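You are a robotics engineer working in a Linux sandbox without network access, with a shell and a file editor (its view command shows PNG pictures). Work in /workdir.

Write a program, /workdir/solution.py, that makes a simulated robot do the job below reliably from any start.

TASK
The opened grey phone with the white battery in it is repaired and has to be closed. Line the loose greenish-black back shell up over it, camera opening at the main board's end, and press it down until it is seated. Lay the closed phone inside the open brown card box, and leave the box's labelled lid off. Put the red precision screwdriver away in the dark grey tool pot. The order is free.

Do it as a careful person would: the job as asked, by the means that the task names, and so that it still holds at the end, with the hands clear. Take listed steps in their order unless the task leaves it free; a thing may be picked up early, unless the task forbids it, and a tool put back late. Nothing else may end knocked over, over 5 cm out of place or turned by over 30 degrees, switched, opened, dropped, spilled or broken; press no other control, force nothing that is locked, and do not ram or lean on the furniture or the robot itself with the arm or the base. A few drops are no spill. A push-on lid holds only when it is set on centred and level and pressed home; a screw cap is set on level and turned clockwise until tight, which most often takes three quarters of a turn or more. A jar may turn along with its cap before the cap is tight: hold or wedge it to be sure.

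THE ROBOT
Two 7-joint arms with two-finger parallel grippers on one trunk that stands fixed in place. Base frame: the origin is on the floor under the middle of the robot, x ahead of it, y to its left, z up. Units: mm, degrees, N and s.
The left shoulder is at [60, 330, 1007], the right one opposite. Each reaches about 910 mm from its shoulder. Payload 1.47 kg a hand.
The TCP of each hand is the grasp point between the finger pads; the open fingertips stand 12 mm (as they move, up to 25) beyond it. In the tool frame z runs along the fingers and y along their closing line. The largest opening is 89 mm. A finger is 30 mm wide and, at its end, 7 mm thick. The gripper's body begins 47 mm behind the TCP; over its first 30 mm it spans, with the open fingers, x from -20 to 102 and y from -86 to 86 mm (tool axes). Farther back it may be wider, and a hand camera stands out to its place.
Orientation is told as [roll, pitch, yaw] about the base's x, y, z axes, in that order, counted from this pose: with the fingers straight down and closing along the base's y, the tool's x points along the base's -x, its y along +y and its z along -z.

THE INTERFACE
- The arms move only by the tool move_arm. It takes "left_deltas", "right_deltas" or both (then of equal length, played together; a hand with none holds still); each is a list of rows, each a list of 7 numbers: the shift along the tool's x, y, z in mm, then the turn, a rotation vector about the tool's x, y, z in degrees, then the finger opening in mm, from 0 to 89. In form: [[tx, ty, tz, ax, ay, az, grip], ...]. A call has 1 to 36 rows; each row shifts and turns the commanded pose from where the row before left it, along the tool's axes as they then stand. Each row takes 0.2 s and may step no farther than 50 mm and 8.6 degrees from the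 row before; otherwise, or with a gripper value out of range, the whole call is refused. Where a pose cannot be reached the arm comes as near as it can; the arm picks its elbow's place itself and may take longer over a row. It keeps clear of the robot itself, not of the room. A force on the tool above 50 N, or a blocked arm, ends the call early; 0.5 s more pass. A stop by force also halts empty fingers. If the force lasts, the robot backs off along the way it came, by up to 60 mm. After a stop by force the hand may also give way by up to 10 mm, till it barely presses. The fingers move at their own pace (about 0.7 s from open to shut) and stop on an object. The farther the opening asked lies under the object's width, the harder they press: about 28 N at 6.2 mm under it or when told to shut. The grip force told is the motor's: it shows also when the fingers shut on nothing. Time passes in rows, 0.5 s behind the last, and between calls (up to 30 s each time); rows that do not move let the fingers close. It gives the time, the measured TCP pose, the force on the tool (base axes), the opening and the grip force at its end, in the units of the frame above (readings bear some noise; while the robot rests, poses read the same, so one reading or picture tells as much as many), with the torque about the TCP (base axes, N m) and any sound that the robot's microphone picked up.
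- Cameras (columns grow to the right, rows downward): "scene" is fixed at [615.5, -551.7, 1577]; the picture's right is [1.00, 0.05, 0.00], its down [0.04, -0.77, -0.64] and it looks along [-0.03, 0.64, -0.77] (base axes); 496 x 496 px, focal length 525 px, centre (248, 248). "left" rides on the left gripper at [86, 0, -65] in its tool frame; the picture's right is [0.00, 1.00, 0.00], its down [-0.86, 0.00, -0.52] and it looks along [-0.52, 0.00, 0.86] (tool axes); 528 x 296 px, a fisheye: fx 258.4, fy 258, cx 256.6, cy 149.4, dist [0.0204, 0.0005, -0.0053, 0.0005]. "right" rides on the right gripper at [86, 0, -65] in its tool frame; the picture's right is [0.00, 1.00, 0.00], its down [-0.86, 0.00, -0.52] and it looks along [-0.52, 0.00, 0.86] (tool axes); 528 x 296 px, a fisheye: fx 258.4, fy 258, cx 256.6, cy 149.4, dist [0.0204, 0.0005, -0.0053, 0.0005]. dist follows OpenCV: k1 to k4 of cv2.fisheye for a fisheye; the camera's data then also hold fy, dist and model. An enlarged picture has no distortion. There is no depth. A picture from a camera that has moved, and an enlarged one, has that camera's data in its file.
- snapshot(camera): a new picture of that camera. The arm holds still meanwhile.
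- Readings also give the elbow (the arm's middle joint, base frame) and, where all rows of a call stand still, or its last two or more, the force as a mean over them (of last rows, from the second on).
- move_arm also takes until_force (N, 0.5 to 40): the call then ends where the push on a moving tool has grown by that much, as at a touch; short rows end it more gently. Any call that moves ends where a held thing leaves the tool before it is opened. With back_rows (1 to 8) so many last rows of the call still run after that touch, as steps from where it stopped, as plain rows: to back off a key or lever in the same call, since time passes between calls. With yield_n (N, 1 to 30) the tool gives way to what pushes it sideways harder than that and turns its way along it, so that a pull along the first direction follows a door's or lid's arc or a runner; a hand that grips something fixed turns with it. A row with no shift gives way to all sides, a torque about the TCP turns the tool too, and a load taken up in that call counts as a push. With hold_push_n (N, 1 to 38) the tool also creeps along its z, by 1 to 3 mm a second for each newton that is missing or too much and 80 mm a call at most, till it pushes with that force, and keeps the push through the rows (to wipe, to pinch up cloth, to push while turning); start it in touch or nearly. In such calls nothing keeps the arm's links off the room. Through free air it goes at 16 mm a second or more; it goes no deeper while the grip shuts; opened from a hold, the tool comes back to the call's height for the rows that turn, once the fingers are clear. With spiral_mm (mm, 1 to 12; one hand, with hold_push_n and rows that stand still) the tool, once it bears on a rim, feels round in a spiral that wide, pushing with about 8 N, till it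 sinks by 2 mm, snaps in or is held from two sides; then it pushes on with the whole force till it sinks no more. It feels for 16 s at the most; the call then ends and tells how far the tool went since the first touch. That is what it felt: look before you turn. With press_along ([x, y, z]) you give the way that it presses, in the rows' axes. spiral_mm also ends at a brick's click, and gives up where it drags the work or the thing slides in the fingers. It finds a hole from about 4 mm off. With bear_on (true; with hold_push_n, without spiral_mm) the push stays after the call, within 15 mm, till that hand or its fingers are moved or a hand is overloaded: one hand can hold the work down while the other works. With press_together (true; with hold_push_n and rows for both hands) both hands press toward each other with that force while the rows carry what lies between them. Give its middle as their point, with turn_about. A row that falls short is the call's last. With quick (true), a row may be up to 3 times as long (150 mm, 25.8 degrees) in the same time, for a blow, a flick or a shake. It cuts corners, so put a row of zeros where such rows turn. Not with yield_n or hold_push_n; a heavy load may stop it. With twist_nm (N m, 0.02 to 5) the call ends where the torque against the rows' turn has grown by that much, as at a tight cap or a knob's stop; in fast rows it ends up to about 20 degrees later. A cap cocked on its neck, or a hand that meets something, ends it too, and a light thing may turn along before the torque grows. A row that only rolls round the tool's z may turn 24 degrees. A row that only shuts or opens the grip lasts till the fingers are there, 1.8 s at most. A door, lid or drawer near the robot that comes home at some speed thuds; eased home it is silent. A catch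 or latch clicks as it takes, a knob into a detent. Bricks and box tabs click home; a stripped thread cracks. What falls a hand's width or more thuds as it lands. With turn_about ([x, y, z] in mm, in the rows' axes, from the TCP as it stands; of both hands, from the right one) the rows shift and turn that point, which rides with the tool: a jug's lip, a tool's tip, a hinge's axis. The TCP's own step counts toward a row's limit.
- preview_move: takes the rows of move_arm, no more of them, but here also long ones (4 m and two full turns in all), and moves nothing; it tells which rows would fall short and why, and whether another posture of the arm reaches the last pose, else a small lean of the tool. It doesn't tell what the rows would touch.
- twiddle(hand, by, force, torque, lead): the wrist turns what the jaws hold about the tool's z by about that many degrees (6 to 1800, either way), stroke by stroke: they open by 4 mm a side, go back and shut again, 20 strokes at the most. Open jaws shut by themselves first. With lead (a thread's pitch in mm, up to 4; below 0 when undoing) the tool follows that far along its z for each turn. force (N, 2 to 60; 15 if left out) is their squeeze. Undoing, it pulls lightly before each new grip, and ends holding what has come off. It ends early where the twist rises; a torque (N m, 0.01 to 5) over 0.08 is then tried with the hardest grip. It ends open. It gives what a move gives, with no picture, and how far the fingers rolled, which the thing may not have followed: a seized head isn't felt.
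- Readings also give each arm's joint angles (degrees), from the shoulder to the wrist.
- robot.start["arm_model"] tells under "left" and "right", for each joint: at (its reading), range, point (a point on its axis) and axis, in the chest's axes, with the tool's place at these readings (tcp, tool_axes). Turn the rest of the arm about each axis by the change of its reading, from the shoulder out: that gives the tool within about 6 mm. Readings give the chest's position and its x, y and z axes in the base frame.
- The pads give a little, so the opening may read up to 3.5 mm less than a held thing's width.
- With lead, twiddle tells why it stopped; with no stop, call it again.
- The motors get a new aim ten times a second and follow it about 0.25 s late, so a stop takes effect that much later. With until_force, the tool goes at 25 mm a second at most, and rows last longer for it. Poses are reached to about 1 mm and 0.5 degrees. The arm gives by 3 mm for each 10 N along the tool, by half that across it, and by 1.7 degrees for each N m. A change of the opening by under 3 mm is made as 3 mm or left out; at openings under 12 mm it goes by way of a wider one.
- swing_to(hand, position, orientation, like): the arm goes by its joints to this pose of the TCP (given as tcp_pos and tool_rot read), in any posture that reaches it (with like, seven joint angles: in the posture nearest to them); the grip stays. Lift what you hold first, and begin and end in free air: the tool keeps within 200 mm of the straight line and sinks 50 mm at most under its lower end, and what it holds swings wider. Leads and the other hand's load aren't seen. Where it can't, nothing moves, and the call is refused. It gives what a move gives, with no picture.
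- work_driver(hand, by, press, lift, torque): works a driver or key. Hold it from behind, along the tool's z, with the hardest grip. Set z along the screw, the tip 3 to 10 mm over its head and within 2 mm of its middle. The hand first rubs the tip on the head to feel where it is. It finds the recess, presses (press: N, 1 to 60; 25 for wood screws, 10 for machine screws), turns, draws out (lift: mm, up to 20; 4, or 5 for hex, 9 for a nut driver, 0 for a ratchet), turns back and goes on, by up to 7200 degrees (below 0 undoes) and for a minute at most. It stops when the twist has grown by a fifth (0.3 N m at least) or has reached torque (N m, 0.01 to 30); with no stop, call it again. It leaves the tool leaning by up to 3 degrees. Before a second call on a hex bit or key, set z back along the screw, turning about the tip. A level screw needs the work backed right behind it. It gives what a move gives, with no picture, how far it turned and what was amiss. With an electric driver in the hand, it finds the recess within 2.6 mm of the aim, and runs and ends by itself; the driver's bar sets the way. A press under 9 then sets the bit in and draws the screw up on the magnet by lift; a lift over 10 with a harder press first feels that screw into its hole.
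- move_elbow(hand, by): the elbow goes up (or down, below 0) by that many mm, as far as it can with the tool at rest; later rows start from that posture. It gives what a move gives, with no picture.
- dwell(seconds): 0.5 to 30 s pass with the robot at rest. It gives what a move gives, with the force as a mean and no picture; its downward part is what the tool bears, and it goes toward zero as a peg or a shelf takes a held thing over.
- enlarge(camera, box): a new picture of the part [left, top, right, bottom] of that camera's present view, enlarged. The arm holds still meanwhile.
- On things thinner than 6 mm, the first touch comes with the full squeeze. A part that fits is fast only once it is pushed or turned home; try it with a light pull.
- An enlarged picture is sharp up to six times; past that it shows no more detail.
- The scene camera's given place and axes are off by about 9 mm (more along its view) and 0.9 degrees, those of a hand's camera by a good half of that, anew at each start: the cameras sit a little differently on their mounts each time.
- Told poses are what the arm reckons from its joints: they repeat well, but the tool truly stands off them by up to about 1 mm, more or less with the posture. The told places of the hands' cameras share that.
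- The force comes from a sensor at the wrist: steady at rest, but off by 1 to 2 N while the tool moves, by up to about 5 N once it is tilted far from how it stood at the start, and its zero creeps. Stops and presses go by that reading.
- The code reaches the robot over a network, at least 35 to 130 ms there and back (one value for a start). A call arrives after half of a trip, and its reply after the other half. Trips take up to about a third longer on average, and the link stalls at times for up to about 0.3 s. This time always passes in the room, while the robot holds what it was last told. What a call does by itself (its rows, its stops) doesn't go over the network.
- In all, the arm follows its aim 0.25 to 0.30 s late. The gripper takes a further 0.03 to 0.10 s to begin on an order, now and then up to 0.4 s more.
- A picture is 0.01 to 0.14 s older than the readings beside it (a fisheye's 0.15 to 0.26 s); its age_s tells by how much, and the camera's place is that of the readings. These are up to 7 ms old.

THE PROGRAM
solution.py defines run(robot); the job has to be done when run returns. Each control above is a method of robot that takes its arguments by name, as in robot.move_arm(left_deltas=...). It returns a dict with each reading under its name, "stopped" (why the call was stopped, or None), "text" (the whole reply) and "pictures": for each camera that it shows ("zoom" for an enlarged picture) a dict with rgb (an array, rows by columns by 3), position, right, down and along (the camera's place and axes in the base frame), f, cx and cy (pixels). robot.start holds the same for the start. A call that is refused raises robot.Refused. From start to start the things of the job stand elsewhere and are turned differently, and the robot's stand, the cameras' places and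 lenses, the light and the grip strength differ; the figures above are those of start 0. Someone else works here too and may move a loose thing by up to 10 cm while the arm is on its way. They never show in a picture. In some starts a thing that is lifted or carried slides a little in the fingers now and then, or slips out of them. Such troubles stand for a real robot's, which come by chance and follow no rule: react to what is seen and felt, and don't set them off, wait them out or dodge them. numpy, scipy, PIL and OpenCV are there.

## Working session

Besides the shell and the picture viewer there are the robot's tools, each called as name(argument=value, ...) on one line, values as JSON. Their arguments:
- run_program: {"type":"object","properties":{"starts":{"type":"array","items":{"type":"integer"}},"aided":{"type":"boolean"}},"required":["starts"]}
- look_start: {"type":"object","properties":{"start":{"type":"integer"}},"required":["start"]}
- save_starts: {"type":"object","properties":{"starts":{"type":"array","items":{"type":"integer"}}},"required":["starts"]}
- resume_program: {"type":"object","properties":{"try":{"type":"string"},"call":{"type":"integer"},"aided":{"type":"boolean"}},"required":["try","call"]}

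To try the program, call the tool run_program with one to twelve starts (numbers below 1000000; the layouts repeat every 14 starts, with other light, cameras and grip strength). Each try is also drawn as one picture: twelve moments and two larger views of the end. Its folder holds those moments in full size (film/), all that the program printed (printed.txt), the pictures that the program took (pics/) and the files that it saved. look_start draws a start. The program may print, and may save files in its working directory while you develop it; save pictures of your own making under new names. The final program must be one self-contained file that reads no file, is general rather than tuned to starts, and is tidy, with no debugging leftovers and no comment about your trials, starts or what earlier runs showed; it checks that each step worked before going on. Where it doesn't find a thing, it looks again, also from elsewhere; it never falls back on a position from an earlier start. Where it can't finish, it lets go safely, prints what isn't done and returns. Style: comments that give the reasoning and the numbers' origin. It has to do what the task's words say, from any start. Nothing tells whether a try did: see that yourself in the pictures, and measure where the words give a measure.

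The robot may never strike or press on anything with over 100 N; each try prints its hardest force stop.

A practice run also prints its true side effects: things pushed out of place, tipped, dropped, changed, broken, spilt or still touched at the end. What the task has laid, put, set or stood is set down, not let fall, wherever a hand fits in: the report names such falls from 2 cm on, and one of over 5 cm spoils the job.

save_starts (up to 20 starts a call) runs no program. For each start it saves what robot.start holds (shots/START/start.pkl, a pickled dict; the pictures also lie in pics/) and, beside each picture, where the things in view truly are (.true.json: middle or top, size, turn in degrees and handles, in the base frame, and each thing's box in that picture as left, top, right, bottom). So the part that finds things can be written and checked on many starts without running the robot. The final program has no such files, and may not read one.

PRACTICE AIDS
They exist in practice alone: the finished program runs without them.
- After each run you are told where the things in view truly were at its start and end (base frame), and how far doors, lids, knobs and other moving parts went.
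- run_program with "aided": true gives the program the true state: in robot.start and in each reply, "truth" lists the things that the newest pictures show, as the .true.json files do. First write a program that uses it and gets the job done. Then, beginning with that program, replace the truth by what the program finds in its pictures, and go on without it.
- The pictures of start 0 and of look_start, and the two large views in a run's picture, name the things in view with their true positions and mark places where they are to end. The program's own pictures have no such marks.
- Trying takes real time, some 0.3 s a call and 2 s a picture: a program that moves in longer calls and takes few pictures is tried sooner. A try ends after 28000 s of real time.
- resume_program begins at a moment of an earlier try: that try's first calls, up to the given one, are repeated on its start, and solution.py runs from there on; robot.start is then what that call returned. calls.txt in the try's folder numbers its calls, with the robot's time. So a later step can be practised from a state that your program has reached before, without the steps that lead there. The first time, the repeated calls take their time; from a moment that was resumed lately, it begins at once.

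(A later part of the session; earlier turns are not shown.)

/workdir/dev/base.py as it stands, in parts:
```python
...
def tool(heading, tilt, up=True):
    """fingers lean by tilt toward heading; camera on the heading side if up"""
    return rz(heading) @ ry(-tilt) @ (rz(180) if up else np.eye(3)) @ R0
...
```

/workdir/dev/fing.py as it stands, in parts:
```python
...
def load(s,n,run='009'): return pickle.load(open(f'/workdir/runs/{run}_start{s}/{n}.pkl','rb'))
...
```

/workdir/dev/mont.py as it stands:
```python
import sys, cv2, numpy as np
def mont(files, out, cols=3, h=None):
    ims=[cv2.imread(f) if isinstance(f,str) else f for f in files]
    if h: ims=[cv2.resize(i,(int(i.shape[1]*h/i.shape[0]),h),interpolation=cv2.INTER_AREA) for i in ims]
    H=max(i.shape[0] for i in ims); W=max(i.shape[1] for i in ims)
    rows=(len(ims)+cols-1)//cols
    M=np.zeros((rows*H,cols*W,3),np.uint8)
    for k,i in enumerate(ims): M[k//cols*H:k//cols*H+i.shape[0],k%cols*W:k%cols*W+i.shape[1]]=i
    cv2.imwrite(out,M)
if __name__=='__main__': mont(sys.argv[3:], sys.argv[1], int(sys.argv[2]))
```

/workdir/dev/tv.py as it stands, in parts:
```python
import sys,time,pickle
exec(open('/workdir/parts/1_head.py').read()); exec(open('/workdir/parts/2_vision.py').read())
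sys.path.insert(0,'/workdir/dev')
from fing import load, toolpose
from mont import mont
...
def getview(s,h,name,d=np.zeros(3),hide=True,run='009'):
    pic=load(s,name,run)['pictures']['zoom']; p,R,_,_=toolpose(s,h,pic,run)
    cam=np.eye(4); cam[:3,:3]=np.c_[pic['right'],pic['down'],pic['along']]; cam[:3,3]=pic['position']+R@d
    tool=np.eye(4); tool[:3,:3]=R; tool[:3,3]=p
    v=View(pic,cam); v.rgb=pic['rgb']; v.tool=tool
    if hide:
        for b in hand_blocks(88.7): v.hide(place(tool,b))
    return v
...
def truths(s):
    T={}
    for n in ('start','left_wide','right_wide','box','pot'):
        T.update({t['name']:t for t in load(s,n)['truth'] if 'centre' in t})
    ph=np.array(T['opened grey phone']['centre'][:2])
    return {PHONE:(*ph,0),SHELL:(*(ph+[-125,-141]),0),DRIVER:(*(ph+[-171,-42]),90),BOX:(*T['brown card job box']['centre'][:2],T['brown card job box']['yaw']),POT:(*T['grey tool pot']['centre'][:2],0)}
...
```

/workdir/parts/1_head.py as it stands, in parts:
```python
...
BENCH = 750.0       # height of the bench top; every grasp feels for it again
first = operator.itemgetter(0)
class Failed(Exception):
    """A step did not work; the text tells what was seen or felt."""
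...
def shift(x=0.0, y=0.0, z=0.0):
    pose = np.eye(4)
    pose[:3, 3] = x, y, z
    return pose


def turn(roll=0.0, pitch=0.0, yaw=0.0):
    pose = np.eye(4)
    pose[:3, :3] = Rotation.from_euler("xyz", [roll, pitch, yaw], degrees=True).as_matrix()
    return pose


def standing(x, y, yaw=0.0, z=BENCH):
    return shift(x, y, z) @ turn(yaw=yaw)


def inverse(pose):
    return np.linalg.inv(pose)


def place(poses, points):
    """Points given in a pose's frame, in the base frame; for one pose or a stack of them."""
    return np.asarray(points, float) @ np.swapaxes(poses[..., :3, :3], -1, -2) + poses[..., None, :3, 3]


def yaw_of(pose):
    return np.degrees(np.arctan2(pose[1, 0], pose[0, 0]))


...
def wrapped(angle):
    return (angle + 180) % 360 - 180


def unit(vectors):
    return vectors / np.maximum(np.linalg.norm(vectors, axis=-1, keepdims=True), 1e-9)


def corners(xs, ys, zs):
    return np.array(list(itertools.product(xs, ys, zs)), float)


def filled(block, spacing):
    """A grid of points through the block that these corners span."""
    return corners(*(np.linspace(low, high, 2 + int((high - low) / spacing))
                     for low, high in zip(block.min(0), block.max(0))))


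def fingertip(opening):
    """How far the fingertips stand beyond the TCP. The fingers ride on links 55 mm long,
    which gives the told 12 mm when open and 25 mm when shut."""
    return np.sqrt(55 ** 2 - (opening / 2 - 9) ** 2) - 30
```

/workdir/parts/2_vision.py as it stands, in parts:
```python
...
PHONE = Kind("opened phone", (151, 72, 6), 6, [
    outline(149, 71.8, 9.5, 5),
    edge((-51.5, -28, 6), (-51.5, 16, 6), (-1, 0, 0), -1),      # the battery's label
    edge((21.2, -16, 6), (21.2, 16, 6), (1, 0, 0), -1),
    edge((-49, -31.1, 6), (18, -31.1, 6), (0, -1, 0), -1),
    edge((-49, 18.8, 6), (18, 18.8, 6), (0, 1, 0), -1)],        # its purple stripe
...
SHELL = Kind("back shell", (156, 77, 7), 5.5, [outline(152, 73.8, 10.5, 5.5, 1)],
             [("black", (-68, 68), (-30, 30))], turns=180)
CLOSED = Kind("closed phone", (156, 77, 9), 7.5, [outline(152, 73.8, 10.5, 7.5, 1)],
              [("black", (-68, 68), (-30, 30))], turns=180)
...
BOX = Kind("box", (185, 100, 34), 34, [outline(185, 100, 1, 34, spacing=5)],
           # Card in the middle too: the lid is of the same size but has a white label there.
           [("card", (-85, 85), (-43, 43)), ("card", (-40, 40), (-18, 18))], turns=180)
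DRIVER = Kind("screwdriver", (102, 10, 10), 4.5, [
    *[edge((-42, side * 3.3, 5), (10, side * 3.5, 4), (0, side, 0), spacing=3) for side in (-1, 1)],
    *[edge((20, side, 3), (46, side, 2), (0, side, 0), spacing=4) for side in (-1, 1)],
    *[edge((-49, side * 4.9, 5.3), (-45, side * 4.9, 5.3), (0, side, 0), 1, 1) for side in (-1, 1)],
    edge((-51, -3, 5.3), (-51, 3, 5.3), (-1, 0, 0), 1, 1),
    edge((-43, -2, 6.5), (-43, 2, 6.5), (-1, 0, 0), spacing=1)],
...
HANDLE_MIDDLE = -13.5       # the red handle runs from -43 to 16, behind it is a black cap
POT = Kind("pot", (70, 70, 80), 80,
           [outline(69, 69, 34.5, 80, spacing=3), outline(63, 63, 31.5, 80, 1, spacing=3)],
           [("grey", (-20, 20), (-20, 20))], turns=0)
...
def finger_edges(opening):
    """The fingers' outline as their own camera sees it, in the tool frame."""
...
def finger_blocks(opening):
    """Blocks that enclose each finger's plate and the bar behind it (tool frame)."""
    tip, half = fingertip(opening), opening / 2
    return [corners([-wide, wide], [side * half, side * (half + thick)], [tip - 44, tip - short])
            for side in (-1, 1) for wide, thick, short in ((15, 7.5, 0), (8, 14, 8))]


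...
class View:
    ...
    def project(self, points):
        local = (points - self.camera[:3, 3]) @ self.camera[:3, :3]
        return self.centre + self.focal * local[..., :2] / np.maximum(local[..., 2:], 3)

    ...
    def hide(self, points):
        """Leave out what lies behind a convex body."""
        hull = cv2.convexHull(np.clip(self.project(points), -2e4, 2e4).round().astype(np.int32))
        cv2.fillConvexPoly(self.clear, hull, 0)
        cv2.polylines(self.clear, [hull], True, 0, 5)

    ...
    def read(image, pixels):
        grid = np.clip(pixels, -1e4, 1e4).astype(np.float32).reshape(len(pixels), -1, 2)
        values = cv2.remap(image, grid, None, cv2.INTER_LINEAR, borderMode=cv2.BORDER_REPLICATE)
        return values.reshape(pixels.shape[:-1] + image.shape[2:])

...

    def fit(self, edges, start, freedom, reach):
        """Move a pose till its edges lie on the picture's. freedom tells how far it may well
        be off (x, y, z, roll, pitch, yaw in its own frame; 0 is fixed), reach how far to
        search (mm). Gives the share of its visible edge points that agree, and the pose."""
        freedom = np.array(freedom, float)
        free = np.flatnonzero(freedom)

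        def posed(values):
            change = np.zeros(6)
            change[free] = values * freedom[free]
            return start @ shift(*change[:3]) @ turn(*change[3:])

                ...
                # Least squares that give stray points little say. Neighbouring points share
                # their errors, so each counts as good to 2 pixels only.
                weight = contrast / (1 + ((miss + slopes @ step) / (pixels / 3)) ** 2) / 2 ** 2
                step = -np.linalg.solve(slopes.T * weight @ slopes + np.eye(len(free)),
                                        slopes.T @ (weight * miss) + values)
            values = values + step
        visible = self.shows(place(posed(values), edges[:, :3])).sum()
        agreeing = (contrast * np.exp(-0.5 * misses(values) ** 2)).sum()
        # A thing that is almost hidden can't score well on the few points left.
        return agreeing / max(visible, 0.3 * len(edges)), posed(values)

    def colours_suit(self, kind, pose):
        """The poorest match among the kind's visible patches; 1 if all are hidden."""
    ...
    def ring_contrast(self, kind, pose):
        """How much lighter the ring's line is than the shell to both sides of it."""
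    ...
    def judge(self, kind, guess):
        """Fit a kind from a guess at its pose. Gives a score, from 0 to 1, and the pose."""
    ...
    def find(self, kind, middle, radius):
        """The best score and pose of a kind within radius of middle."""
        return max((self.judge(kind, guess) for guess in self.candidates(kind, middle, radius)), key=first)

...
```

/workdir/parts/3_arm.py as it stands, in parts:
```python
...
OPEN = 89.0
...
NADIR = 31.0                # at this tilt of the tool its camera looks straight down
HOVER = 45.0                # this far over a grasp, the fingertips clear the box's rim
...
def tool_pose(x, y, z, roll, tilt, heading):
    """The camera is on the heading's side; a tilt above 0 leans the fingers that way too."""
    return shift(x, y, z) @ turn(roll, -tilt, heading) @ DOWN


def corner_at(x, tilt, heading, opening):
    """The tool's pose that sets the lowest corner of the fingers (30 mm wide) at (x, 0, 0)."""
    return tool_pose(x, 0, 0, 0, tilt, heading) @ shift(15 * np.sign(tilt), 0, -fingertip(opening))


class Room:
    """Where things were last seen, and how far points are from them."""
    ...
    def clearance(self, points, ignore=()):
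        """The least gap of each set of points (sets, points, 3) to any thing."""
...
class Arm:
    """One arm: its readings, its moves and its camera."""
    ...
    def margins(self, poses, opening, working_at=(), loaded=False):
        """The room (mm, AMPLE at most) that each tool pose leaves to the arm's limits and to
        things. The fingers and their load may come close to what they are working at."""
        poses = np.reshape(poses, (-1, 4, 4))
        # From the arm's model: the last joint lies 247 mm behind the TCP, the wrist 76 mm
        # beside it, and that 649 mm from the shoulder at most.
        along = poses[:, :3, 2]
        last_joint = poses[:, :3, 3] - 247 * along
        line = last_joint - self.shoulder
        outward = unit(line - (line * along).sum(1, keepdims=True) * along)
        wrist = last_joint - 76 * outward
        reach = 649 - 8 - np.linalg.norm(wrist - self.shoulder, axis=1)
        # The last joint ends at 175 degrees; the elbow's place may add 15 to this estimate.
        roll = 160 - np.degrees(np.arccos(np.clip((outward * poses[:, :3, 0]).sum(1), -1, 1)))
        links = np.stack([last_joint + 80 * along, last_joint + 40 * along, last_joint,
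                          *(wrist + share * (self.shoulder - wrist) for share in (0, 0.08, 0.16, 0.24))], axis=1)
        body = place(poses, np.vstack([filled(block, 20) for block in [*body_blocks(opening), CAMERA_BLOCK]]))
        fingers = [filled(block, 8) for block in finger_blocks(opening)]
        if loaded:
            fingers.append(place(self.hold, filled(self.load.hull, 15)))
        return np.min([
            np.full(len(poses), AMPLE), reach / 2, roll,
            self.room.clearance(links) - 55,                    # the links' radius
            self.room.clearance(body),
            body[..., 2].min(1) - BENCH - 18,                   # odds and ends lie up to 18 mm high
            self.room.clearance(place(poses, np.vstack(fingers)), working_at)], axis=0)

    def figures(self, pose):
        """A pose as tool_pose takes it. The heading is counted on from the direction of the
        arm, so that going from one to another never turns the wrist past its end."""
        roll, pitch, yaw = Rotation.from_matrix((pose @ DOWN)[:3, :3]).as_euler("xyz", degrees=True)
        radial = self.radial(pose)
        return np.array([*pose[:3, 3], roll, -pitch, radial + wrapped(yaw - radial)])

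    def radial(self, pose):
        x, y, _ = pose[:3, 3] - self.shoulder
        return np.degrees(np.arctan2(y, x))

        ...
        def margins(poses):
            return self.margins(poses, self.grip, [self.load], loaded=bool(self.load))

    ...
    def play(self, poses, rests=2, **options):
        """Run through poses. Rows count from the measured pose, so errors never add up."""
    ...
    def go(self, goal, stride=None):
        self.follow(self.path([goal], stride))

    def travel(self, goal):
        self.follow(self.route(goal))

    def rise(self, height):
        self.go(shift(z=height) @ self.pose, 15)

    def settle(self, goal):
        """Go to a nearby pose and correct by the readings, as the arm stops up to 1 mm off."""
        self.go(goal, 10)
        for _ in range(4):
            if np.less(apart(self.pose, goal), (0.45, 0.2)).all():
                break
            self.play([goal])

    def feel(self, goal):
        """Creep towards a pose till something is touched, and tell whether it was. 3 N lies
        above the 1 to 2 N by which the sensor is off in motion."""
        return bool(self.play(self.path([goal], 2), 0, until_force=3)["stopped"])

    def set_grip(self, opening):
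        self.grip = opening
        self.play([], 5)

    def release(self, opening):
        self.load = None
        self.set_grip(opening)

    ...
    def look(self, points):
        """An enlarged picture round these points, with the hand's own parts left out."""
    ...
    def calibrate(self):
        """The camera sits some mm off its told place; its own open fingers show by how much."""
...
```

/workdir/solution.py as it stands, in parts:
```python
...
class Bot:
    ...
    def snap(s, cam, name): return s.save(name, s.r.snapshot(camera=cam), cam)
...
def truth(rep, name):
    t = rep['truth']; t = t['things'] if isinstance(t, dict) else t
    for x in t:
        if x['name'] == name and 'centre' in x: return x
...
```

```bash
cd /workdir && cat > parts/4_job.py <<'E'


# ---------------------------------------------------------------- the job

class Grip:
    """How a kind is taken: its width, the openings to come down with and to ask for, and
    grasps (tool poses in its frame) from places (x, tilt, heading), the best first."""

    def __init__(self, width, wide, tight, places):
        self.width, self.wide, self.tight = width, wide, tight
        self.grasps = [corner_at(x, tilt, heading, width) for x, tilt, heading in places]


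def both_ways(places):
    return [place for x, tilt in places for place in ((x, tilt, 0), (-x, tilt, 180))]


GRIPS = {
    # The thin shell gets 4 mm of squeeze (20 N), near its middle, so that it hangs level.
    SHELL: Grip(76.5, 86, 72.5, both_ways([(-8, NADIR), (-25, NADIR), (-8, 15), (-8, 45)])),
    # The phone is held near an end: that spares the power key, 24 to 37 mm from the middle,
    # and lets the other end dip to the floor of the box, which the fingers can't reach.
    CLOSED: Grip(77, 86, 66, both_ways([(-48, NADIR), (-48, 42)])),
    # The screwdriver, only to be moved on the bench, is held in the middle of its handle.
    DRIVER: Grip(7, 30, 0, both_ways([(0, 15), (0, NADIR)]))}
GRIPS[DRIVER].grasps = [shift(HANDLE_MIDDLE) @ grasp for grasp in GRIPS[DRIVER].grasps]
# For the pot it is held by its cap, the hand leaning towards the blade with the camera
# behind. Tip down, the hand then points 20 degrees or more below level, camera on top.
CAP_GRASP = corner_at(-50, -20, 180, 8)
SKIM = 1.2          # fingertips stay this far above the bench: the arm's 1 mm of error
LEAST = 2.0         # the least room with which a pose is still tried
# The phone in the box: far end on the floor (4 mm up), fingertips 11 mm below the rim.
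DIP = 10.0
IN_BOX = shift(78, 0, 4) @ turn(pitch=DIP) @ shift(-78)
LOOKOUTS = ((560, 160), (640, 40), (500, 300))      # x and outward y, 350 mm over the bench


def lifted(pose, *heights):
    return np.array([shift(z=height) @ pose for height in heights])


def differ(one, other, distance, angle, kind):
    """Whether two sightings of a kind lie farther apart than that."""
    turned = wrapped((yaw_of(one) - yaw_of(other)) * 360 / max(kind.turns, 1)) * kind.turns / 360
    return np.linalg.norm((one - other)[:2, 3]) > distance or abs(turned) > angle


class Job:
    def __init__(self, robot):
        self.room = Room()
        self.seen = self.room.seen
        self.arms = [Arm(robot, name, self.room) for name in ("right", "left")]
        self.working = list(self.arms)
        self.loose = {PHONE, SHELL, DRIVER, BOX, POT}       # what there is to be seen on the bench

    # ------------------------------------------------ finding things

    def use(self, arm):
        """Take the other arm out of the way: up, back and to its own side."""
        for other in self.working:
            if other is not arm:
                other.travel(tool_pose(420, 440 * other.side, BENCH + 360, 0, 15, 0))
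        self.working = [arm] if arm else []

    def survey(self, needed):
        """Look from above, from one place after another, till the needed things are known."""
        scores = {}
        for (x, y), arm in itertools.product(LOOKOUTS, self.arms):
            if all(kind in self.seen for kind in needed) and all(arm.calibrated for arm in self.arms):
                return
            self.use(arm)
            arm.grip = OPEN
            arm.travel(tool_pose(x, y * arm.side, BENCH + 350, 0, NADIR, 0))
            if not arm.calibrated:
                arm.calibrate()
            middle = arm.pose[:2, 3] + [120, 0]
            view = arm.look(place(standing(*middle), [(0, -380, 0), (0, 380, 0)]))
            bottle = view.bottle()
            if bottle is not None:
                self.room.bottle = bottle
            for kind in self.loose - set(self.seen):
                scores.setdefault(kind, []).append(view.find(kind, middle, 340))
                score, pose = max(scores[kind], key=first)
                # A fair match will do once another view has shown no better one.
                if score > (0.7 if len(scores[kind]) == 1 else 0.55):
                    self.seen[kind] = pose
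        missing = [kind.name for kind in needed if kind not in self.seen]
        if missing:
            raise Failed(f"can't find the {' or the '.join(missing)}")

    def look_at(self, arm, kind, border=25):
        """A picture of a thing's last place. What the hand holds is measured in it, then left out."""
        points = place(self.seen[kind], kind.hull * [1, 1, 0] + np.sign(kind.hull) * [border, border, 0] + [0, 0, kind.level])
        if arm.load in (SHELL, CLOSED):
            view = arm.look(np.vstack([points, place(arm.pose @ arm.hold, arm.load.hull)]))
            self.measure_hold(arm, view)
        else:
            view = arm.look(points)
        if arm.load:
            view.hide(place(arm.pose @ arm.hold, arm.load.hull))
        return view

    def measure_hold(self, arm, view):
        """A flat thing may slide along the fingers, and tips easily about their closing line."""
        fits = []
        for slide, tip in itertools.product((0, -12, 12), (0, -12, 12, -25, 25)):
            pinch = shift(-15, 0, fingertip(arm.opening))
            guess = arm.pose @ pinch @ turn(pitch=tip) @ inverse(pinch) @ arm.hold @ shift(slide)
            fits.append(view.fit(arm.load.edges, guess, (6, 2, 4, 2, 8, 2), 4))
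            if fits[-1][0] > 0.8:
                break
        support, pose = max(fits, key=first)
        if support < 0.45:
            raise Failed(f"can't make out the {arm.load.name} in the fingers")
        arm.hold = inverse(arm.pose) @ pose

    def relocate(self, arm, kind):
        """See a thing again where it was, else within the 10 cm that someone may have moved
        it. Tells whether it is still about where it was."""
        before = self.seen[kind]
        score, pose = self.look_at(arm, kind).judge(kind, before)
        if score < 0.75:
            wider = self.look_at(arm, kind, 110).find(kind, before[:2, 3], 130)
            score, pose = max((score + 0.03, pose), wider, key=first)
        if score < 0.5:
            del self.seen[kind]
            raise Failed(f"the {kind.name} is no longer where it was seen")
        self.seen[kind] = pose
        return not differ(pose, before, 12, 5, kind)

    # ------------------------------------------------ taking things up and setting them down

    def margin_at(self, arm, kind, poses, grasp):
        """The room for a grasp, and for hovering over it, at each of the thing's poses."""
        tools = np.reshape(poses, (-1, 4, 4)) @ grasp
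        return np.minimum(arm.margins(tools, GRIPS[kind].wide, [kind]),
                          arm.margins(shift(z=HOVER) @ tools, OPEN, [kind]))

    def take(self, kind, grasps, ease):
        """Pick a thing up with the arm and grasp that also suit its goal; ease(arm, grasp)
        tells the room there. If none suits both, it is first moved to where one does."""
        for _ in range(7):
            options = [(ease(arm, grasp), arm, grasp) for arm in self.arms for grasp in grasps]
            options = [option for option in options if option[0] > LEAST]
            if not options:
                raise Failed(f"no hand can bring the {kind.name} to its place")
            # Of grasps with 8 mm of room or more, the one listed first is taken.
            margin, arm, grasp = max(((min(room, 8, *self.margin_at(arm, kind, self.seen[kind], grasp)), arm, grasp)
                                      for room, arm, grasp in options), key=first)
            if margin < LEAST:
                self.relay(kind, options)
            elif self.pick(arm, kind, grasp):
                return arm
        raise Failed(f"the {kind.name} doesn't lie still within reach")

    def relay(self, kind, takers):
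        """Move a thing to the nearest free spot at which one of the takers can grasp it."""
        here = self.seen[kind]
        steps = np.arange(-150, 151, 30)
        spots = np.array([standing(*here[:2, 3] + (dx, dy), yaw)
                          for dx, dy, yaw in corners(steps, steps, np.arange(0, 360, 20))])
        # Only what lies behind the middle of some thing is known to be bench.
        front = min(pose[0, 3] for pose in self.seen.values())
        outlines = place(spots, filled(kind.hull * [1, 1, 0], 15))
        spots = spots[(self.room.clearance(outlines, [kind]) > 20) & (outlines[..., 0].min(1) >= front)]
        taking = np.max([self.margin_at(arm, kind, spots, grasp) for _, arm, grasp in takers], axis=0)
        spots, taking = spots[taking > LEAST], taking[taking > LEAST]
        # 1 mm of room is worth as much as a way that is 50 mm shorter.
        cost = abs(place(spots, kind.hull) - place(here, kind.hull)).sum(2).mean(1) / 50
        plans = []
        for arm, grasp in itertools.product(self.arms, GRIPS[kind].grasps):
            room = self.margin_at(arm, kind, here, grasp)[0]
            if room > LEAST and len(spots):
                rooms = np.minimum(np.minimum(taking, room + 5), self.margin_at(arm, kind, spots, grasp))
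                best = np.argmax(np.where(rooms > LEAST, rooms - cost, -np.inf))
                if rooms[best] > LEAST:
                    plans.append((rooms[best] - cost[best], arm, grasp, spots[best]))
        if not plans:
            raise Failed(f"no hand can move the {kind.name} to where it can be taken")
        _, arm, grasp, spot = max(plans, key=first)
        if self.pick(arm, kind, grasp):
            self.set_down(arm, spot)

    def pick(self, arm, kind, grasp):
        """Grasp and lift a thing. False if it has been moved, so that the plan is stale."""
        grip = GRIPS[kind]
        self.use(arm)
        arm.grip = OPEN
        arm.travel(shift(z=HOVER) @ self.seen[kind] @ grasp)
        if not self.relocate(arm, kind):
            return False
        pose, empty = self.seen[kind], arm.force
        arm.set_grip(grip.wide)
        arm.settle(shift(z=12) @ pose @ grasp)
        arm.feel(shift(z=BENCH - pose[2, 3] - 8) @ pose @ grasp)
        level = place(arm.pose, np.vstack(finger_blocks(arm.opening)))[:, 2].min()
        if level > max(BENCH, pose[2, 3]) + 4:
            arm.rise(HOVER)
            return False
        # A thing that lies on another is gripped at its own height.
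        arm.settle(shift(z=max(level + SKIM - pose[2, 3], -1.5)) @ pose @ grasp)
        score, now = self.look_at(arm, kind).judge(kind, pose)
        if score < 0.45 or differ(now, pose, 5, 3, kind):
            arm.rise(HOVER)
            return False
        arm.set_grip(grip.tight)
        if abs(arm.opening - grip.width) > 4 or arm.opening < grip.tight + 2:
            arm.set_grip(grip.wide)
            raise Failed(f"the fingers shut to {arm.opening} mm, not on the {kind.name}")
        # The fingers have centred and squared it; along them it lies as seen.
        arm.load, arm.hold = kind, inverse(grasp) @ shift((inverse(arm.pose @ inverse(grasp)) @ now)[0, 3], 0, -SKIM)
        arm.rise(25)
        arm.weight = empty[2] - arm.force[2]
        return True

    def carry(self, arm, pose):
        arm.travel(pose @ inverse(arm.hold))

    def set_down(self, arm, pose):
        kind = arm.load
        self.carry(arm, shift(z=25) @ pose)
        arm.go(shift(z=10) @ pose @ inverse(arm.hold), 10)
        arm.feel(shift(z=-20) @ arm.pose)
        self.seen[kind] = pose
        arm.release(GRIPS[kind].wide)
        arm.rise(HOVER)

    def recover(self):
        """After a failure: up, and whatever is held goes back to where it was taken."""
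        for arm in self.working:
            if arm.pose[2, 3] < BENCH + 200:
                arm.rise(100 if arm.pose[2, 3] > BENCH + 70 else 30)
            if arm.load:
                self.set_down(arm, self.seen[arm.load])

    def line_up(self, arm, kind, goal, far, near):
        """Bring the held thing over another and measure both in the same pictures, so that
        the camera's errors cancel: from far back, where much of the other shows, and then
        from near. far and near are (mm back, mm up); goal() gives the thing's aim."""
        def station(back, up):
            self.carry(arm, shift(*-back * unit((goal() @ inverse(arm.hold))[:2, 0]), up) @ goal())

        for _ in range(6):
            station(*far)
            if self.relocate(arm, kind):
                station(*near)
                before = self.seen[kind]
                support, pose = self.look_at(arm, kind, 8).fit(kind.edges, before, (3, 2, 2, 0, 0, 0.4), 3, 0.15)
                if support > 0.55 and not differ(pose, before, 6, 2, kind):
                    self.seen[kind] = pose
                    return
        raise Failed(f"can't line the {arm.load.name} up with the {kind.name}")

    # ------------------------------------------------ the shell

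    def close_phone(self):
        self.survey([PHONE, SHELL])
        arm = self.take(SHELL, GRIPS[SHELL].grasps,
                        lambda arm, grasp: self.margin_at(arm, SHELL, self.seen[PHONE], grasp)[0])
        self.line_up(arm, PHONE, lambda: self.seen[PHONE], (100, 26), (35, 16))
        # The shell's rim guides it home from 1.5 mm off; it then lies 3.5 mm up.
        arm.settle(shift(z=9) @ self.seen[PHONE] @ inverse(arm.hold))
        arm.feel(shift(z=-12) @ arm.pose)
        self.seen[SHELL] = shift(z=3.5) @ self.seen[PHONE]
        arm.release(GRIPS[SHELL].wide)
        arm.rise(HOVER)
        if not self.relocate(arm, SHELL):
            raise Failed("the shell didn't stay on the phone")
        self.press()
        self.loose = self.loose - {PHONE, SHELL} | {CLOSED}
        self.seen[CLOSED] = standing(*self.seen[SHELL][:2, 3], yaw_of(self.seen.pop(SHELL)))
        del self.seen[PHONE]

    def press(self):
        """Press the middle of the shell with shut fingers till its clips snap."""
        top = shift(*self.seen[SHELL][:2, 3], BENCH + 10.5)
        # The more upright the hand, the less the wrist gives way.
        options = [(arm, top @ corner_at(0, tilt, arm.radial(top), 0)) for tilt in range(8, 50, 4) for arm in self.arms]
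        _, arm, goal = max(((min(8, *arm.margins(lifted(goal, 0, 25), 0, [SHELL, PHONE])), arm, goal)
                            for arm, goal in options), key=first)
        self.use(arm)
        arm.set_grip(0)
        arm.travel(shift(z=25) @ goal)
        arm.go(shift(z=8) @ goal, 10)
        empty, pushed, snapped = arm.force, np.zeros(3), False
        if not arm.feel(shift(z=-5) @ goal):
            raise Failed("the shell wasn't felt under the fingers")
        # A stretched arm also gives sideways, which would drag the phone; so the aim is moved
        # by the force that is amiss along all three axes, 0.5 mm for each N.
        for _ in range(30):
            force = arm.force - empty
            if force[2] > 44:
                break
            step = np.clip(0.5 * force * [1, 1, 0], -2, 2) - [0, 0, 2]
            reply = arm.play([shift(*step) @ arm.pose])
            pushed += step
            if snapped:
                break
            snapped = "snap" in str(reply.get("heard"))
        arm.play([shift(*-pushed * share) @ arm.pose for share in (0.25, 0.5, 0.75, 1)])
        arm.rise(HOVER)
        if not snapped:
            raise Failed("the shell didn't snap")

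    # ------------------------------------------------ the box

    def box_phone(self):
        def ways(arm, grasp):
            """The room at the box, and the phone's pose in it, for both ways round."""
            forward = turn(yaw=0 if grasp[0, 0] > 0 else 180)
            goals = [self.seen[BOX] @ turn(yaw=yaw) @ IN_BOX @ forward for yaw in (0, 180)]
            return [(arm.margins(lifted(goal @ grasp, 0, 30), 79, [BOX, CLOSED]).min(), goal) for goal in goals]

        def goal():
            return max(ways(arm, inverse(arm.hold)), key=first)[1]

        self.survey([CLOSED, BOX])
        arm = self.take(CLOSED, GRIPS[CLOSED].grasps, lambda arm, grasp: max(ways(arm, grasp), key=first)[0])
        self.line_up(arm, BOX, goal, (110, 42), (0, 16))
        aim = goal() @ inverse(arm.hold)
        arm.settle(shift(z=14) @ aim)
        arm.feel(shift(z=-6) @ aim)
        # The box is 95 mm wide inside and each finger 7 mm thick: they may open to 79 mm.
        arm.release(78.5)
        arm.rise(60)
        self.seen[CLOSED] = shift(z=4) @ self.seen[BOX]
        view = self.look_at(arm, BOX)
        view.judge(BOX, self.seen[BOX])
        view.judge(CLOSED, self.seen[CLOSED])

    # ------------------------------------------------ the pot

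    def insertion(self, arm, grasp):
        """The room and the screwdriver's pose for the best way to stand it in the pot, tip on
        the floor (3 mm up). Leaning it moves the hand off the bottle or brings it in reach."""
        pot = self.seen[POT]
        ways = corners(np.arange(-64, 65, 8), (4, 11, 18, 26), np.arange(-180, 180, 30))
        poses = np.array([shift(*pot[:2, 3], BENCH + 3 + 43 * np.cos(np.radians(lean))) @ turn(0, lean, heading + way)
                          @ turn(0, 90, 180 - way) @ shift(-8, 0, -4) for heading, lean, way in ways])
        rooms = np.min([arm.margins(shift(z=height) @ poses @ grasp, 22, [DRIVER]) for height in (12, 95)], axis=0)
        # With room enough, the hand points along the arm and the cap leans away from it.
        best = np.argmax(rooms - abs(ways - [arm.radial(pot), 18, 0]) @ [0.02, 0.05, 0.01])
        return rooms[best], poses[best]

    def stow_driver(self):
        self.survey([DRIVER, POT])
        arm = self.take(DRIVER, [CAP_GRASP], lambda arm, grasp: self.insertion(arm, grasp)[0])
        arm.look(place(arm.pose @ arm.hold, DRIVER.hull))
        for _ in range(5):
            _, pose = self.insertion(arm, inverse(arm.hold))
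            above = shift(z=95) @ pose @ inverse(arm.hold)
            arm.travel(shift(*-90 * unit(above[:2, 2])) @ above)
            arm.look(place(arm.pose @ arm.hold, DRIVER.hull))
            if self.relocate(arm, POT):
                break
        _, pose = self.insertion(arm, inverse(arm.hold))
        above = shift(z=95) @ pose @ inverse(arm.hold)
        arm.travel(above)
        self.look_at(arm, POT).judge(POT, self.seen[POT])
        arm.feel(shift(z=-105) @ above)
        arm.release(22)
        arm.go(above, 15)
        arm.travel(shift(*-90 * unit(above[:2, 2])) @ above)
        self.look_at(arm, POT)


def run(robot):
    job = Job(robot)
    steps = [("close the phone", job.close_phone), ("lay the phone in the box", job.box_phone),
             ("put the screwdriver in the pot", job.stow_driver)]
    for name, step in steps:
        for _ in range(2):
            try:
                step()
                print(f"Done: {name}.")
                break
            except (Failed, robot.Refused) as trouble:
                print(f"Trouble ({name}): {trouble}.")
                job.recover()
    job.use(None)
E
python3 - <<'E'
p='/workdir/parts/2_vision.py'; s=open(p).read()
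s=s.replace("def fit(self, edges, start, freedom, reach):","def fit(self, edges, start, freedom, reach, least=0.3):")
s=s.replace('''        # A thing that is almost hidden can't score well on the few points left.
        return agreeing / max(visible, 0.3 * len(edges)), posed(values)''','''        # A thing of which less than the least share shows can't score well on the points left.
        return agreeing / max(visible, least * len(edges)), posed(values)''')
open(p,'w').write(s)
E
cat > dev/devlog.py <<'E'


# ======================= development logging (not part of the final program)
import pickle as _pk, time as _tm, traceback as _tb
class _D: n=0; view=None; truth={}; t=0; fits=[]; robot=None
def _f(p): return '(%.1f %.1f %.1f y%.1f)'%(*p[:3,3],yaw_of(p))
_TN={PHONE:'opened grey phone',SHELL:'black back shell',CLOSED:'black back shell',BOX:'brown card job box',DRIVER:'red precision screwdriver',POT:'grey tool pot'}
def _tr(kind):
    t=_D.truth.get(_TN[kind])
    return '' if t is None else ' T%s y%s t%s z%s'%([round(v) for v in t['centre']],t['yaw'],t['tilt'],t['foot_top_z'])
def _log(*a): print('%.0f'%_D.t,*a)
def _flush():
    v=_D.view
    if v is None: return
    im=(255*(v.rgb[...,::-1]/255.)**.7).astype(np.uint8).copy(); im[v.clear<1]=im[v.clear<1]*.75
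    for E,p in v.drawn:
        for u in v.project(place(p,E[:,:3])): cv2.circle(im,tuple(np.round(np.clip(u,-1e3,2e3)*8).astype(int)),6,(0,255,255),-1,cv2.LINE_AA,3)
    cv2.putText(im,str(v.n),(5,22),0,.7,(0,0,255),2)
    cv2.imwrite('v%02d.jpg'%v.n,im); _D.view=None
def _wrap(cls,name):
    def deco(fn):
        orig=getattr(cls,name); setattr(cls,name,lambda self,*a,**k: fn(orig,self,*a,**k))
    return deco
@_wrap(Arm,'picture')
def _(orig,self,box):
    _flush(); v=orig(self,box); pic=_D.reply['pictures']['zoom']; v.rgb=pic['rgb']; _D.n+=1; v.n=_D.n; v.drawn=[]; _D.view=v
    _pk.dump(dict(pic=pic,camera=v.camera,tool=self.pose,opening=self.opening,hold=self.hold,load=self.load and self.load.name,truth=_D.truth,seen={k.name:p for k,p in self.room.seen.items()}),open('v%02d.pkl'%v.n,'wb'))
    return v
_depth=[0]
def _kind(edges): return next((k for k in _TN if k.edges is edges),None)
@_wrap(View,'fit')
def _(orig,self,edges,*a,**k):
    r=orig(self,edges,*a,**k); kind=_kind(edges)
    if not _depth[0] and kind: _log(' v%d fit'%self.n,kind.name,'%.2f'%r[0],_f(r[1]),_tr(kind)); self.drawn.append((edges,r[1]))
    return r
def _quiet(orig,*a,**k):
    _depth[0]+=1
    try: return orig(*a,**k)
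    finally: _depth[0]-=1
for _n in ('judge','find'):
    def _mk(nm):
        @_wrap(View,nm)
        def _(orig,self,kind,*a,**k):
            r=_quiet(orig,self,kind,*a,**k)
            if not _depth[0]:
                x=' ring %.2f/%.2f'%(self.ring_contrast(kind,r[1]),self.ring_contrast(kind,r[1]@turn(yaw=180))) if kind in (SHELL,CLOSED) else ''
                _log(' v%d'%self.n,nm,kind.name,'%.2f c%.2f'%(r[0],self.colours_suit(kind,r[1]))+x,_f(r[1]),_tr(kind)); self.drawn.append((kind.edges,r[1]))
            return r
    _mk(_n)
@_wrap(Job,'measure_hold')
def _(orig,self,arm,view):
    h=arm.hold; best=[0]; f=view.fit
    def fit(*a,**k):
        r=f(*a,**k); best[0]=max(best[0],r[0]); return r
    view.fit=fit
    try: _quiet(orig,self,arm,view)
    finally:
        del view.fit; d=inverse(h)@arm.hold
        _log(' v%d hold'%view.n,'%.2f'%best[0],'d',d[:3,3].round(1),Rotation.from_matrix(d[:3,:3]).as_euler('xyz',degrees=True).round(1),_f(arm.pose@arm.hold),_tr(arm.load)); view.drawn.append((arm.load.edges,arm.pose@arm.hold))
@_wrap(Arm,'calibrate')
def _(orig,self):
    m=self.mount; orig(self); _log('calib',self.name,self.calibrated,(self.mount-m)[:3,3].round(1))
@_wrap(Arm,'play')
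def _(orig,self,poses,*a,**k):
    try: return orig(self,poses,*a,**k)
    finally:
        r=_D.reply
        if k or r['stopped'] or r.get('heard') or not poses or abs(self.force).max()>5:
            _log('  #%d'%_D.calls,self.name[0],'at',self.figures(self.pose).round(1),'F',self.force,'w',self.opening,'STOP '+r['stopped'][:110].replace('the force on the tool changed by as much as was asked; the commanded pose now lies on the row','touch') if r['stopped'] else '',r.get('heard') or '')
@_wrap(Arm,'route')
def _(orig,self,goal):
    poses=orig(self,goal); m=self.margins(poses,self.grip,[self.load],loaded=bool(self.load))
    _log(' #%d travel'%_D.calls,self.name[0],self.figures(goal).round(),'n',len(poses),'m %.0f'%m.min(),'top %.0f'%max(p[2,3] for p in poses))
    return poses
@_wrap(Job,'pick')
def _(orig,self,arm,kind,grasp):
    _log('PICK',kind.name,arm.name); r=orig(self,arm,kind,grasp); _log('picked',r,'weight %.1f'%getattr(arm,'weight',0)); return r
class _Robot:
    def __init__(s,r): s.r=r; s.start=r.start; s.Refused=r.Refused; _D.calls=0
    def __getattr__(s,n):
        def call(**k):
            r=getattr(s.r,n)(**k); _D.reply=r; _D.calls+=1; _D.t=r.get('time',_D.t)
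            if n=='enlarge' and 'truth' in r: _D.truth={t['name']:t for t in r['truth'] if 'centre' in t}
            return r
        return call
_run=run
def run(robot):
    import contextlib, io
    np.set_printoptions(suppress=True,linewidth=200); buf=io.StringIO(); t=_tm.time()
    try:
        with contextlib.redirect_stdout(buf): _run(_Robot(robot))
    except Exception: buf.write(_tb.format_exc()); print('CRASH',_tb.format_exc()[-400:])
    _flush(); open('log.txt','w').write(buf.getvalue())
    print(' '.join(l[:90] for l in buf.getvalue().split('\n') if l.startswith(('Trouble','Not','Done'))),'| %d pics %.0f s real'%(_D.n,_tm.time()-t))
E
cat > build.sh <<'E'
#!/bin/sh
cd /workdir
cat parts/1_head.py parts/2_vision.py parts/3_arm.py parts/4_job.py > solution.py
[ "$1" = dev ] && cat dev/devlog.py >> solution.py
python3 -c "import ast;ast.parse(open('solution.py').read());exec(open('solution.py').read())" && wc -l solution.py
E
chmod +x build.sh; ./build.sh dev
```

```text
1115 solution.py
```

```bash
cd /workdir && cat > dev/tp.py <<'E'
import pickle,time,sys
for p in ('1_head','2_vision','3_arm','4_job'): exec(open(f'/workdir/parts/{p}.py').read())
np.set_printoptions(suppress=True,linewidth=200)
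L=[((765,-129),(511,153,84),(874,151)),((815,-29),(671,194,30),(845,226)),((815,-79),(534,-79,-81),(853,157)),((765,-79),(609,73,-136),(869,178)),((765,-129),(514,94,84),(762,96)),((765,-79),(565,93,-61),(753,131)),((765,-79),(515,224,173),(784,199)),((765,-129),(555,185,-96),(822,124)),((765,-79),(548,266,1),(905,324)),((815,-79),(685,171,78),(918,175)),((765,-79),(560,150,0),(903,297)),((765,-129),(619,100,89),(804,170)),((715,-79),(495,34,17),(697,138)),((765,-79),(484,141,-94),(767,216))]
class R: start=pickle.load(open('/workdir/shots/0/start.pkl','rb'))
def mk(i):
    ph,bx,pot=L[i]; ph=np.array(ph); j=Job(R)
    j.seen.update({PHONE:standing(*ph),SHELL:standing(*ph+[-125,-141]),DRIVER:standing(*ph+[-171,-42],94),BOX:standing(*bx),POT:standing(*pot)}); j.room.bottle=ph+[23,408.]
    def pick(arm,kind,grasp):
        print('   pick',kind.name,arm.name,arm.figures(j.seen[kind]@grasp).round(),'m %.0f'%j.margin_at(arm,kind,j.seen[kind],grasp)[0],end=';'); arm.load=kind; arm.hold=inverse(grasp); return True
    def sd(arm,pose): print(' -> put',pose[:2,3].round(),round(yaw_of(pose)),end=';'); j.seen[arm.load]=pose; arm.load=None
    j.pick=pick; j.set_down=sd; return j
if __name__=='__main__':
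  for i in (map(int,sys.argv[1:]) if sys.argv[1:] else range(14)):
    j=mk(i); print(i,end=''); t=time.time()
    try:
        a=j.take(SHELL,GRIPS[SHELL].grasps,lambda arm,g:j.margin_at(arm,SHELL,j.seen[PHONE],g)[0]); print(' phone m %.0f'%j.margin_at(a,SHELL,j.seen[PHONE],inverse(a.hold))[0],end=''); a.load=None
        j.seen[CLOSED]=j.seen.pop(PHONE); del j.seen[SHELL]
        def ways(arm,grasp):
            forward = turn(yaw=0 if grasp[0, 0] > 0 else 180)
            goals = [j.seen[BOX] @ turn(yaw=yaw) @ IN_BOX @ forward for yaw in (0, 180)]
            return [(arm.margins(lifted(goal @ grasp, 0, 30), 79, [BOX, CLOSED]).min(), goal) for goal in goals]
        a=j.take(CLOSED,GRIPS[CLOSED].grasps,lambda arm,g:max(ways(arm,g),key=first)[0]); m,g=max(ways(a,inverse(a.hold)),key=first); print(' box m %.0f'%m,a.figures(g@inverse(a.hold)).round()); a.load=None; del j.seen[CLOSED]
        a=j.take(DRIVER,[CAP_GRASP],lambda arm,g:j.insertion(arm,g)[0]); m,p=j.insertion(a,CAP_GRASP); print(' pot m %.0f'%m,a.figures(p@CAP_GRASP).round(),'%.0fs'%(time.time()-t))
    except Failed as e: print(' FAILED',e)
E
python3 dev/tp.py
```

```text
0   pick back shell right [ 636. -270.  772.   -0.   31.    0.] m 15; phone m 7   pick closed phone right [ 721. -129.  772.   -0.   31.   -0.] m 15; box m 15 [507. 115. 797.   0.  21.  84.]
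   pick screwdriver right [ 594. -176.  778.   -0.   15.   94.] m 15; -> put [ 564. -171.] 20;   pick screwdriver left [ 522. -186.  778.   -0.  -20. -160.] m 15; pot m 12 [867. 151. 851.  -0.  52.  -0.] 2s
1   pick back shell right [ 681. -170.  772.   -0.   45.   -0.] m 11; phone m 7   pick closed phone right [771. -29. 772.  -0.  31.   0.] m 15; box m 15 [638. 175. 797.  -0.  21.  30.]
   pick screwdriver right [644. -76. 778.  -0.  15.  94.] m 15; -> put [704. -41.] 20;   pick screwdriver left [ 662.  -56.  778.   -0.  -20. -160.] m 15; pot m 12 [838. 226. 851.  -0.  52.  -0.] 2s
2   pick back shell right [ 681. -220.  772.   -0.   45.    0.] m 9; phone m 7   pick closed phone right [771. -79. 772.  -0.  31.   0.] m 15; box m 15 [528. -42. 797.  -0.  21. -81.]
   pick screwdriver right [ 644. -126.  778.   -0.   15.   94.] m 6; -> put [ 674. -121.] 0;   pick screwdriver left [ 630. -121.  778.   -0.  -20. -180.] m 11; pot m 12 [846. 157. 851.  -0.  52.  -0.] 2s
3   pick back shell right [ 642. -220.  770.   -0.   15.    0.] m 15; phone m 7   pick closed phone right [721. -79. 772.  -0.  31.  -0.] m 15; box m 15 [582.  47. 797.  -0.  21.  44.]
   pick screwdriver right [ 594. -126.  778.   -0.   15.   94.] m 15; -> put [ 654. -121.] 20;   pick screwdriver left [ 612. -136.  778.   -0.  -20. -160.] m 15; pot m 12 [862. 178. 851.  -0.  52.  -0.] 2s
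4   pick back shell right [ 636. -270.  772.   -0.   31.    0.] m 15; phone m 7   pick closed phone right [ 721. -129.  772.   -0.   31.   -0.] m 15; box m 15 [510.  56. 797.   0.  21.  84.]
   pick screwdriver right [ 597. -215.  778.   -0.  -20.  -86.] m 15; pot m 12 [750.  89. 851.   0.  59.  32.] 1s
5   pick back shell right [ 642. -220.  770.   -0.   15.    0.] m 15; phone m 7   pick closed phone right [721. -79. 772.  -0.  31.  -0.] m 15; box m 15 [583.  60. 797.  -0.  21. 119.]
   pick screwdriver right [ 597. -165.  778.   -0.  -20.  -86.] m 15; pot m 12 [741. 124. 851.   0.  59.  32.] 1s
6   pick back shell right [ 642. -220.  770.   -0.   15.    0.] m 15; phone m 7   pick closed phone right [721. -79. 772.  -0.  31.  -0.] m 15; box m 15 [477. 229. 797.  -0.  21.  -7.]
   pick screwdriver right [ 597. -165.  778.   -0.  -20.  -86.] m 15; pot m 8 [760. 186. 847.   7.  73.  17.] 1s
7   pick back shell right [ 636. -270.  772.   -0.   31.    0.] m 15; phone m 7   pick closed phone right [ 721. -129.  772.   -0.   31.   -0.] m 15; box m 15 [551. 147. 797.   0.  21.  84.]
   pick screwdriver right [ 597. -215.  778.   -0.  -20.  -86.] m 15; pot m 10 [804. 113. 850.  -0.  66.  32.] 1s
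8   pick back shell right [ 642. -220.  770.   -0.   15.    0.] m 15; phone m 7   pick closed phone right [721. -79. 772.  -0.  31.  -0.] m 15; box m 10 [510. 265. 797.  -0.  21.   1.]
 FAILED no hand can bring the screwdriver to its place
9   pick back shell right [ 681. -220.  772.   -0.   45.    0.] m 11; phone m 7   pick closed phone right [767. -79. 772.  -0.  42.  -0.] m 14; box m 15 [676. 130. 798.  -0.  32.  78.]
   pick screwdriver right [ 644. -126.  778.   -0.   15.   94.] m 15; -> put [704. -91.] 0;   pick screwdriver left [ 660.  -91.  778.   -0.  -20. -180.] m 15; pot m 12 [904. 177. 851.  -0.  59.  -8.] 2s
10   pick back shell right [ 642. -220.  770.   -0.   15.    0.] m 15; phone m 7   pick closed phone right [721. -79. 772.  -0.  31.  -0.] m 15; box m 15 [522. 150. 797.  -0.  21.   0.]
 FAILED no hand can bring the screwdriver to its place
11   pick back shell right [ 636. -270.  772.   -0.   31.    0.] m 15; phone m 7   pick closed phone right [ 721. -129.  772.   -0.   31.   -0.] m 15; box m 15 [618.  62. 797.  -0.  21.  89.]
   pick screwdriver right [ 597. -215.  778.   -0.  -20.  -86.] m 15; pot m 9 [784. 151. 847.  -7.  73.  55.] 1s
12   pick back shell right [ 592. -220.  770.   -0.   15.   -0.] m 15; phone m 7   pick closed phone right [671. -79. 772.  -0.  31.   0.] m 15; box m 15 [459.  23. 797.  -0.  21.  17.]
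   pick screwdriver right [ 547. -165.  778.   -0.  -20.  -86.] m 15; pot m 12 [685. 131. 851.   0.  59.  32.] 1s
13   pick back shell right [ 642. -220.  770.   -0.   15.    0.] m 15; phone m 7   pick closed phone right [721. -79. 772.  -0.  31.  -0.] m 15; box m 15 [481. 103. 797.  -0.  21.  86.]
   pick screwdriver right [ 597. -165.  778.   -0.  -20.  -86.] m 15; pot m 9 [748. 200. 848. -12.  70.  59.] 1s
```

```bash
cd /workdir && python3 - <<'E'
p='parts/4_job.py'; s=open(p).read()
s=s.replace("lambda arm, grasp: self.margin_at(arm, SHELL, self.seen[PHONE], grasp)[0])","lambda arm, grasp: arm.margins(lifted(self.seen[PHONE] @ grasp, 4, HOVER), OPEN, [PHONE]).min())")
open(p,'w').write(s)
p='dev/tp.py'; s=open(p).read()
s=s.replace("lambda arm,g:j.margin_at(arm,SHELL,j.seen[PHONE],g)[0])","lambda arm,g:arm.margins(lifted(j.seen[PHONE]@g,4,HOVER),OPEN,[PHONE]).min())")
open(p,'w').write(s)
E
cat > dev/tp2.py <<'E'
from tp import *
import inspect
src=open('/workdir/parts/3_arm.py').read().replace("return np.min([\n            np.full","return np.array([\n            np.full").replace("working_at)], axis=0)","working_at)])")
ns=dict(globals()); exec(src,ns); comp=ns['Arm'].margins
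for i in (8,10):
    j=mk(i); del j.seen[SHELL]; j.seen.pop(PHONE); a=j.arms[1]; pot=j.seen[POT]
    ways = corners(np.arange(-64, 65, 4), (4, 11, 18, 26,32), np.arange(-180, 180, 15))
    poses = np.array([shift(*pot[:2, 3], BENCH + 3 + 43 * np.cos(np.radians(lean))) @ turn(0, lean, heading + way) @ turn(0, 90, 180 - way) @ shift(-8, 0, -4) for heading, lean, way in ways])
    C=np.minimum(*[comp(a,shift(z=h)@poses@CAP_GRASP,22,[DRIVER]) for h in (12,95)])
    print(i,'reach/2 roll links body low fingers')
    for k in np.argsort(-C.min(0))[:8]: print(ways[k],C[1:,k].round(),a.figures(poses[k]@CAP_GRASP).round())
E
cd dev; python3 tp2.py
```

```text
8 reach/2 roll links body low fingers
[ 32.  32. -90.] [  2. 105.  52.  -2.  33.  -1.] [899. 288. 834.  61.  53. -24.]
[  36.   32. -105.] [ 1. 95. 49. -2. 23. -2.] [895. 285. 831.  73.  58. -31.]
[  40.   32. -120.] [-2. 84. 28. -2. 15. -1.] [891. 283. 827.  85.  63. -40.]
[ 36.  26. -90.] [ -1. 100.  52.  -3.  42.  -2.] [899. 291. 839.  55.  58. -14.]
[  40.   26. -105.] [-3. 91. 59. -2. 33. -2.] [896. 288. 836.  65.  62. -20.]
[-36.  32.  90.] [ -4. 104.  51.  -3.  33.  -1.] [902. 361. 834. -61.  53.  20.]
[ 28.  32. -75.] [  1. 115.  40.  -4.  43.  -1.] [903. 292. 837.  51.  49. -17.]
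[  44.   18. -105.] [-5. 86. 61. -5. 47.  0.] [895. 293. 842.  50.  67.  -3.]
10 reach/2 roll links body low fingers
[  44.   11. -135.] [ 2. 75. 60.  2. 53.  5.] [885. 270. 843.  33.  76.  13.]
[ 40.  11. -75.] [ 2. 89. 63.  2. 66.  6.] [893. 276. 848.  26.  65.  16.]
[ 40.  11. -90.] [ 3. 86. 67.  1. 61.  5.] [891. 274. 847.  30.  67.  12.]
[ 32.  18. -75.] [  7. 100.  55.   1.  60.   2.] [894. 273. 846.  37.  60.  -2.]
[ 36.  18. -90.] [ 3. 93. 68.  5. 53.  1.] [893. 270. 844.  44.  63.  -4.]
[ 40.  11. -60.] [ 1. 90. 58.  1. 70.  7.] [894. 278. 849.  21.  63.  20.]
[ 36.  18. -75.] [ 1. 98. 63.  6. 60.  2.] [896. 272. 846.  37.  60.   2.]
[  44.   18. -150.] [ 1. 68. 28.  1. 39.  1.] [881. 265. 837.  64.  80. -19.]
```

```bash
cd /workdir/dev && cat > shelf.py <<'E'
from tv import *
def calib(s,h):
    v=getview(s,h,h+'_fing',hide=False); E=finger_edges(88.75)
    q,p=max([v.fit(E,v.tool@shift(*o),(8,8,8,0,0,0),5) for o in corners(*[(-7,0,7)]*3)],key=first); q,p=v.fit(E,p,(8,8,8,0,0,0),1)
    return -(inverse(v.tool)@p)[:3,3],q
ims=[]
d,q=calib(8,'left')
for z in (870,890):
  for name in ('left_wide','pot'):
    v=getview(8,'left',name,d); print(v.camera[:3,3])
    Y,X=np.meshgrid(np.arange(480,100,-1.),np.arange(1100,780,-1.))
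    im=v.read(v.rgb,v.project(np.dstack([X,Y,0*X+z])))[...,::-1].copy(); im=(255*(im/255)**.6).astype(np.uint8)
    for x in range(800,1100,20): cv2.putText(im,str(x),(0,1100-x+4),0,.35,(0,255,255)); cv2.line(im,(30,1100-x),(38,1100-x),(0,255,255))
    for y in range(150,480,50): cv2.putText(im,str(y),(480-y-10,315),0,.35,(0,255,255))
    ims.append(im)
ims.append(cv2.imread('../runs/009_start8/film/'+sorted(__import__('os').listdir('../runs/009_start8/film'))[-1]))
mont(ims[:4],'../viz/a.png',4)
E
sed -i 's/^from fing import/HANDS=("right","left")\nfrom fing import/; s/for b in hand_blocks(88.7)/for b in finger_blocks(88.7)+body_blocks(88.7)/' tv.py; python3 shelf.py
```

```text
[ 603.382648    146.65204662 1199.43965628]
[ 687.44966005  146.55156426 1058.1474504 ]
[ 603.382648    146.65204662 1199.43965628]
[ 687.44966005  146.55156426 1058.1474504 ]
```

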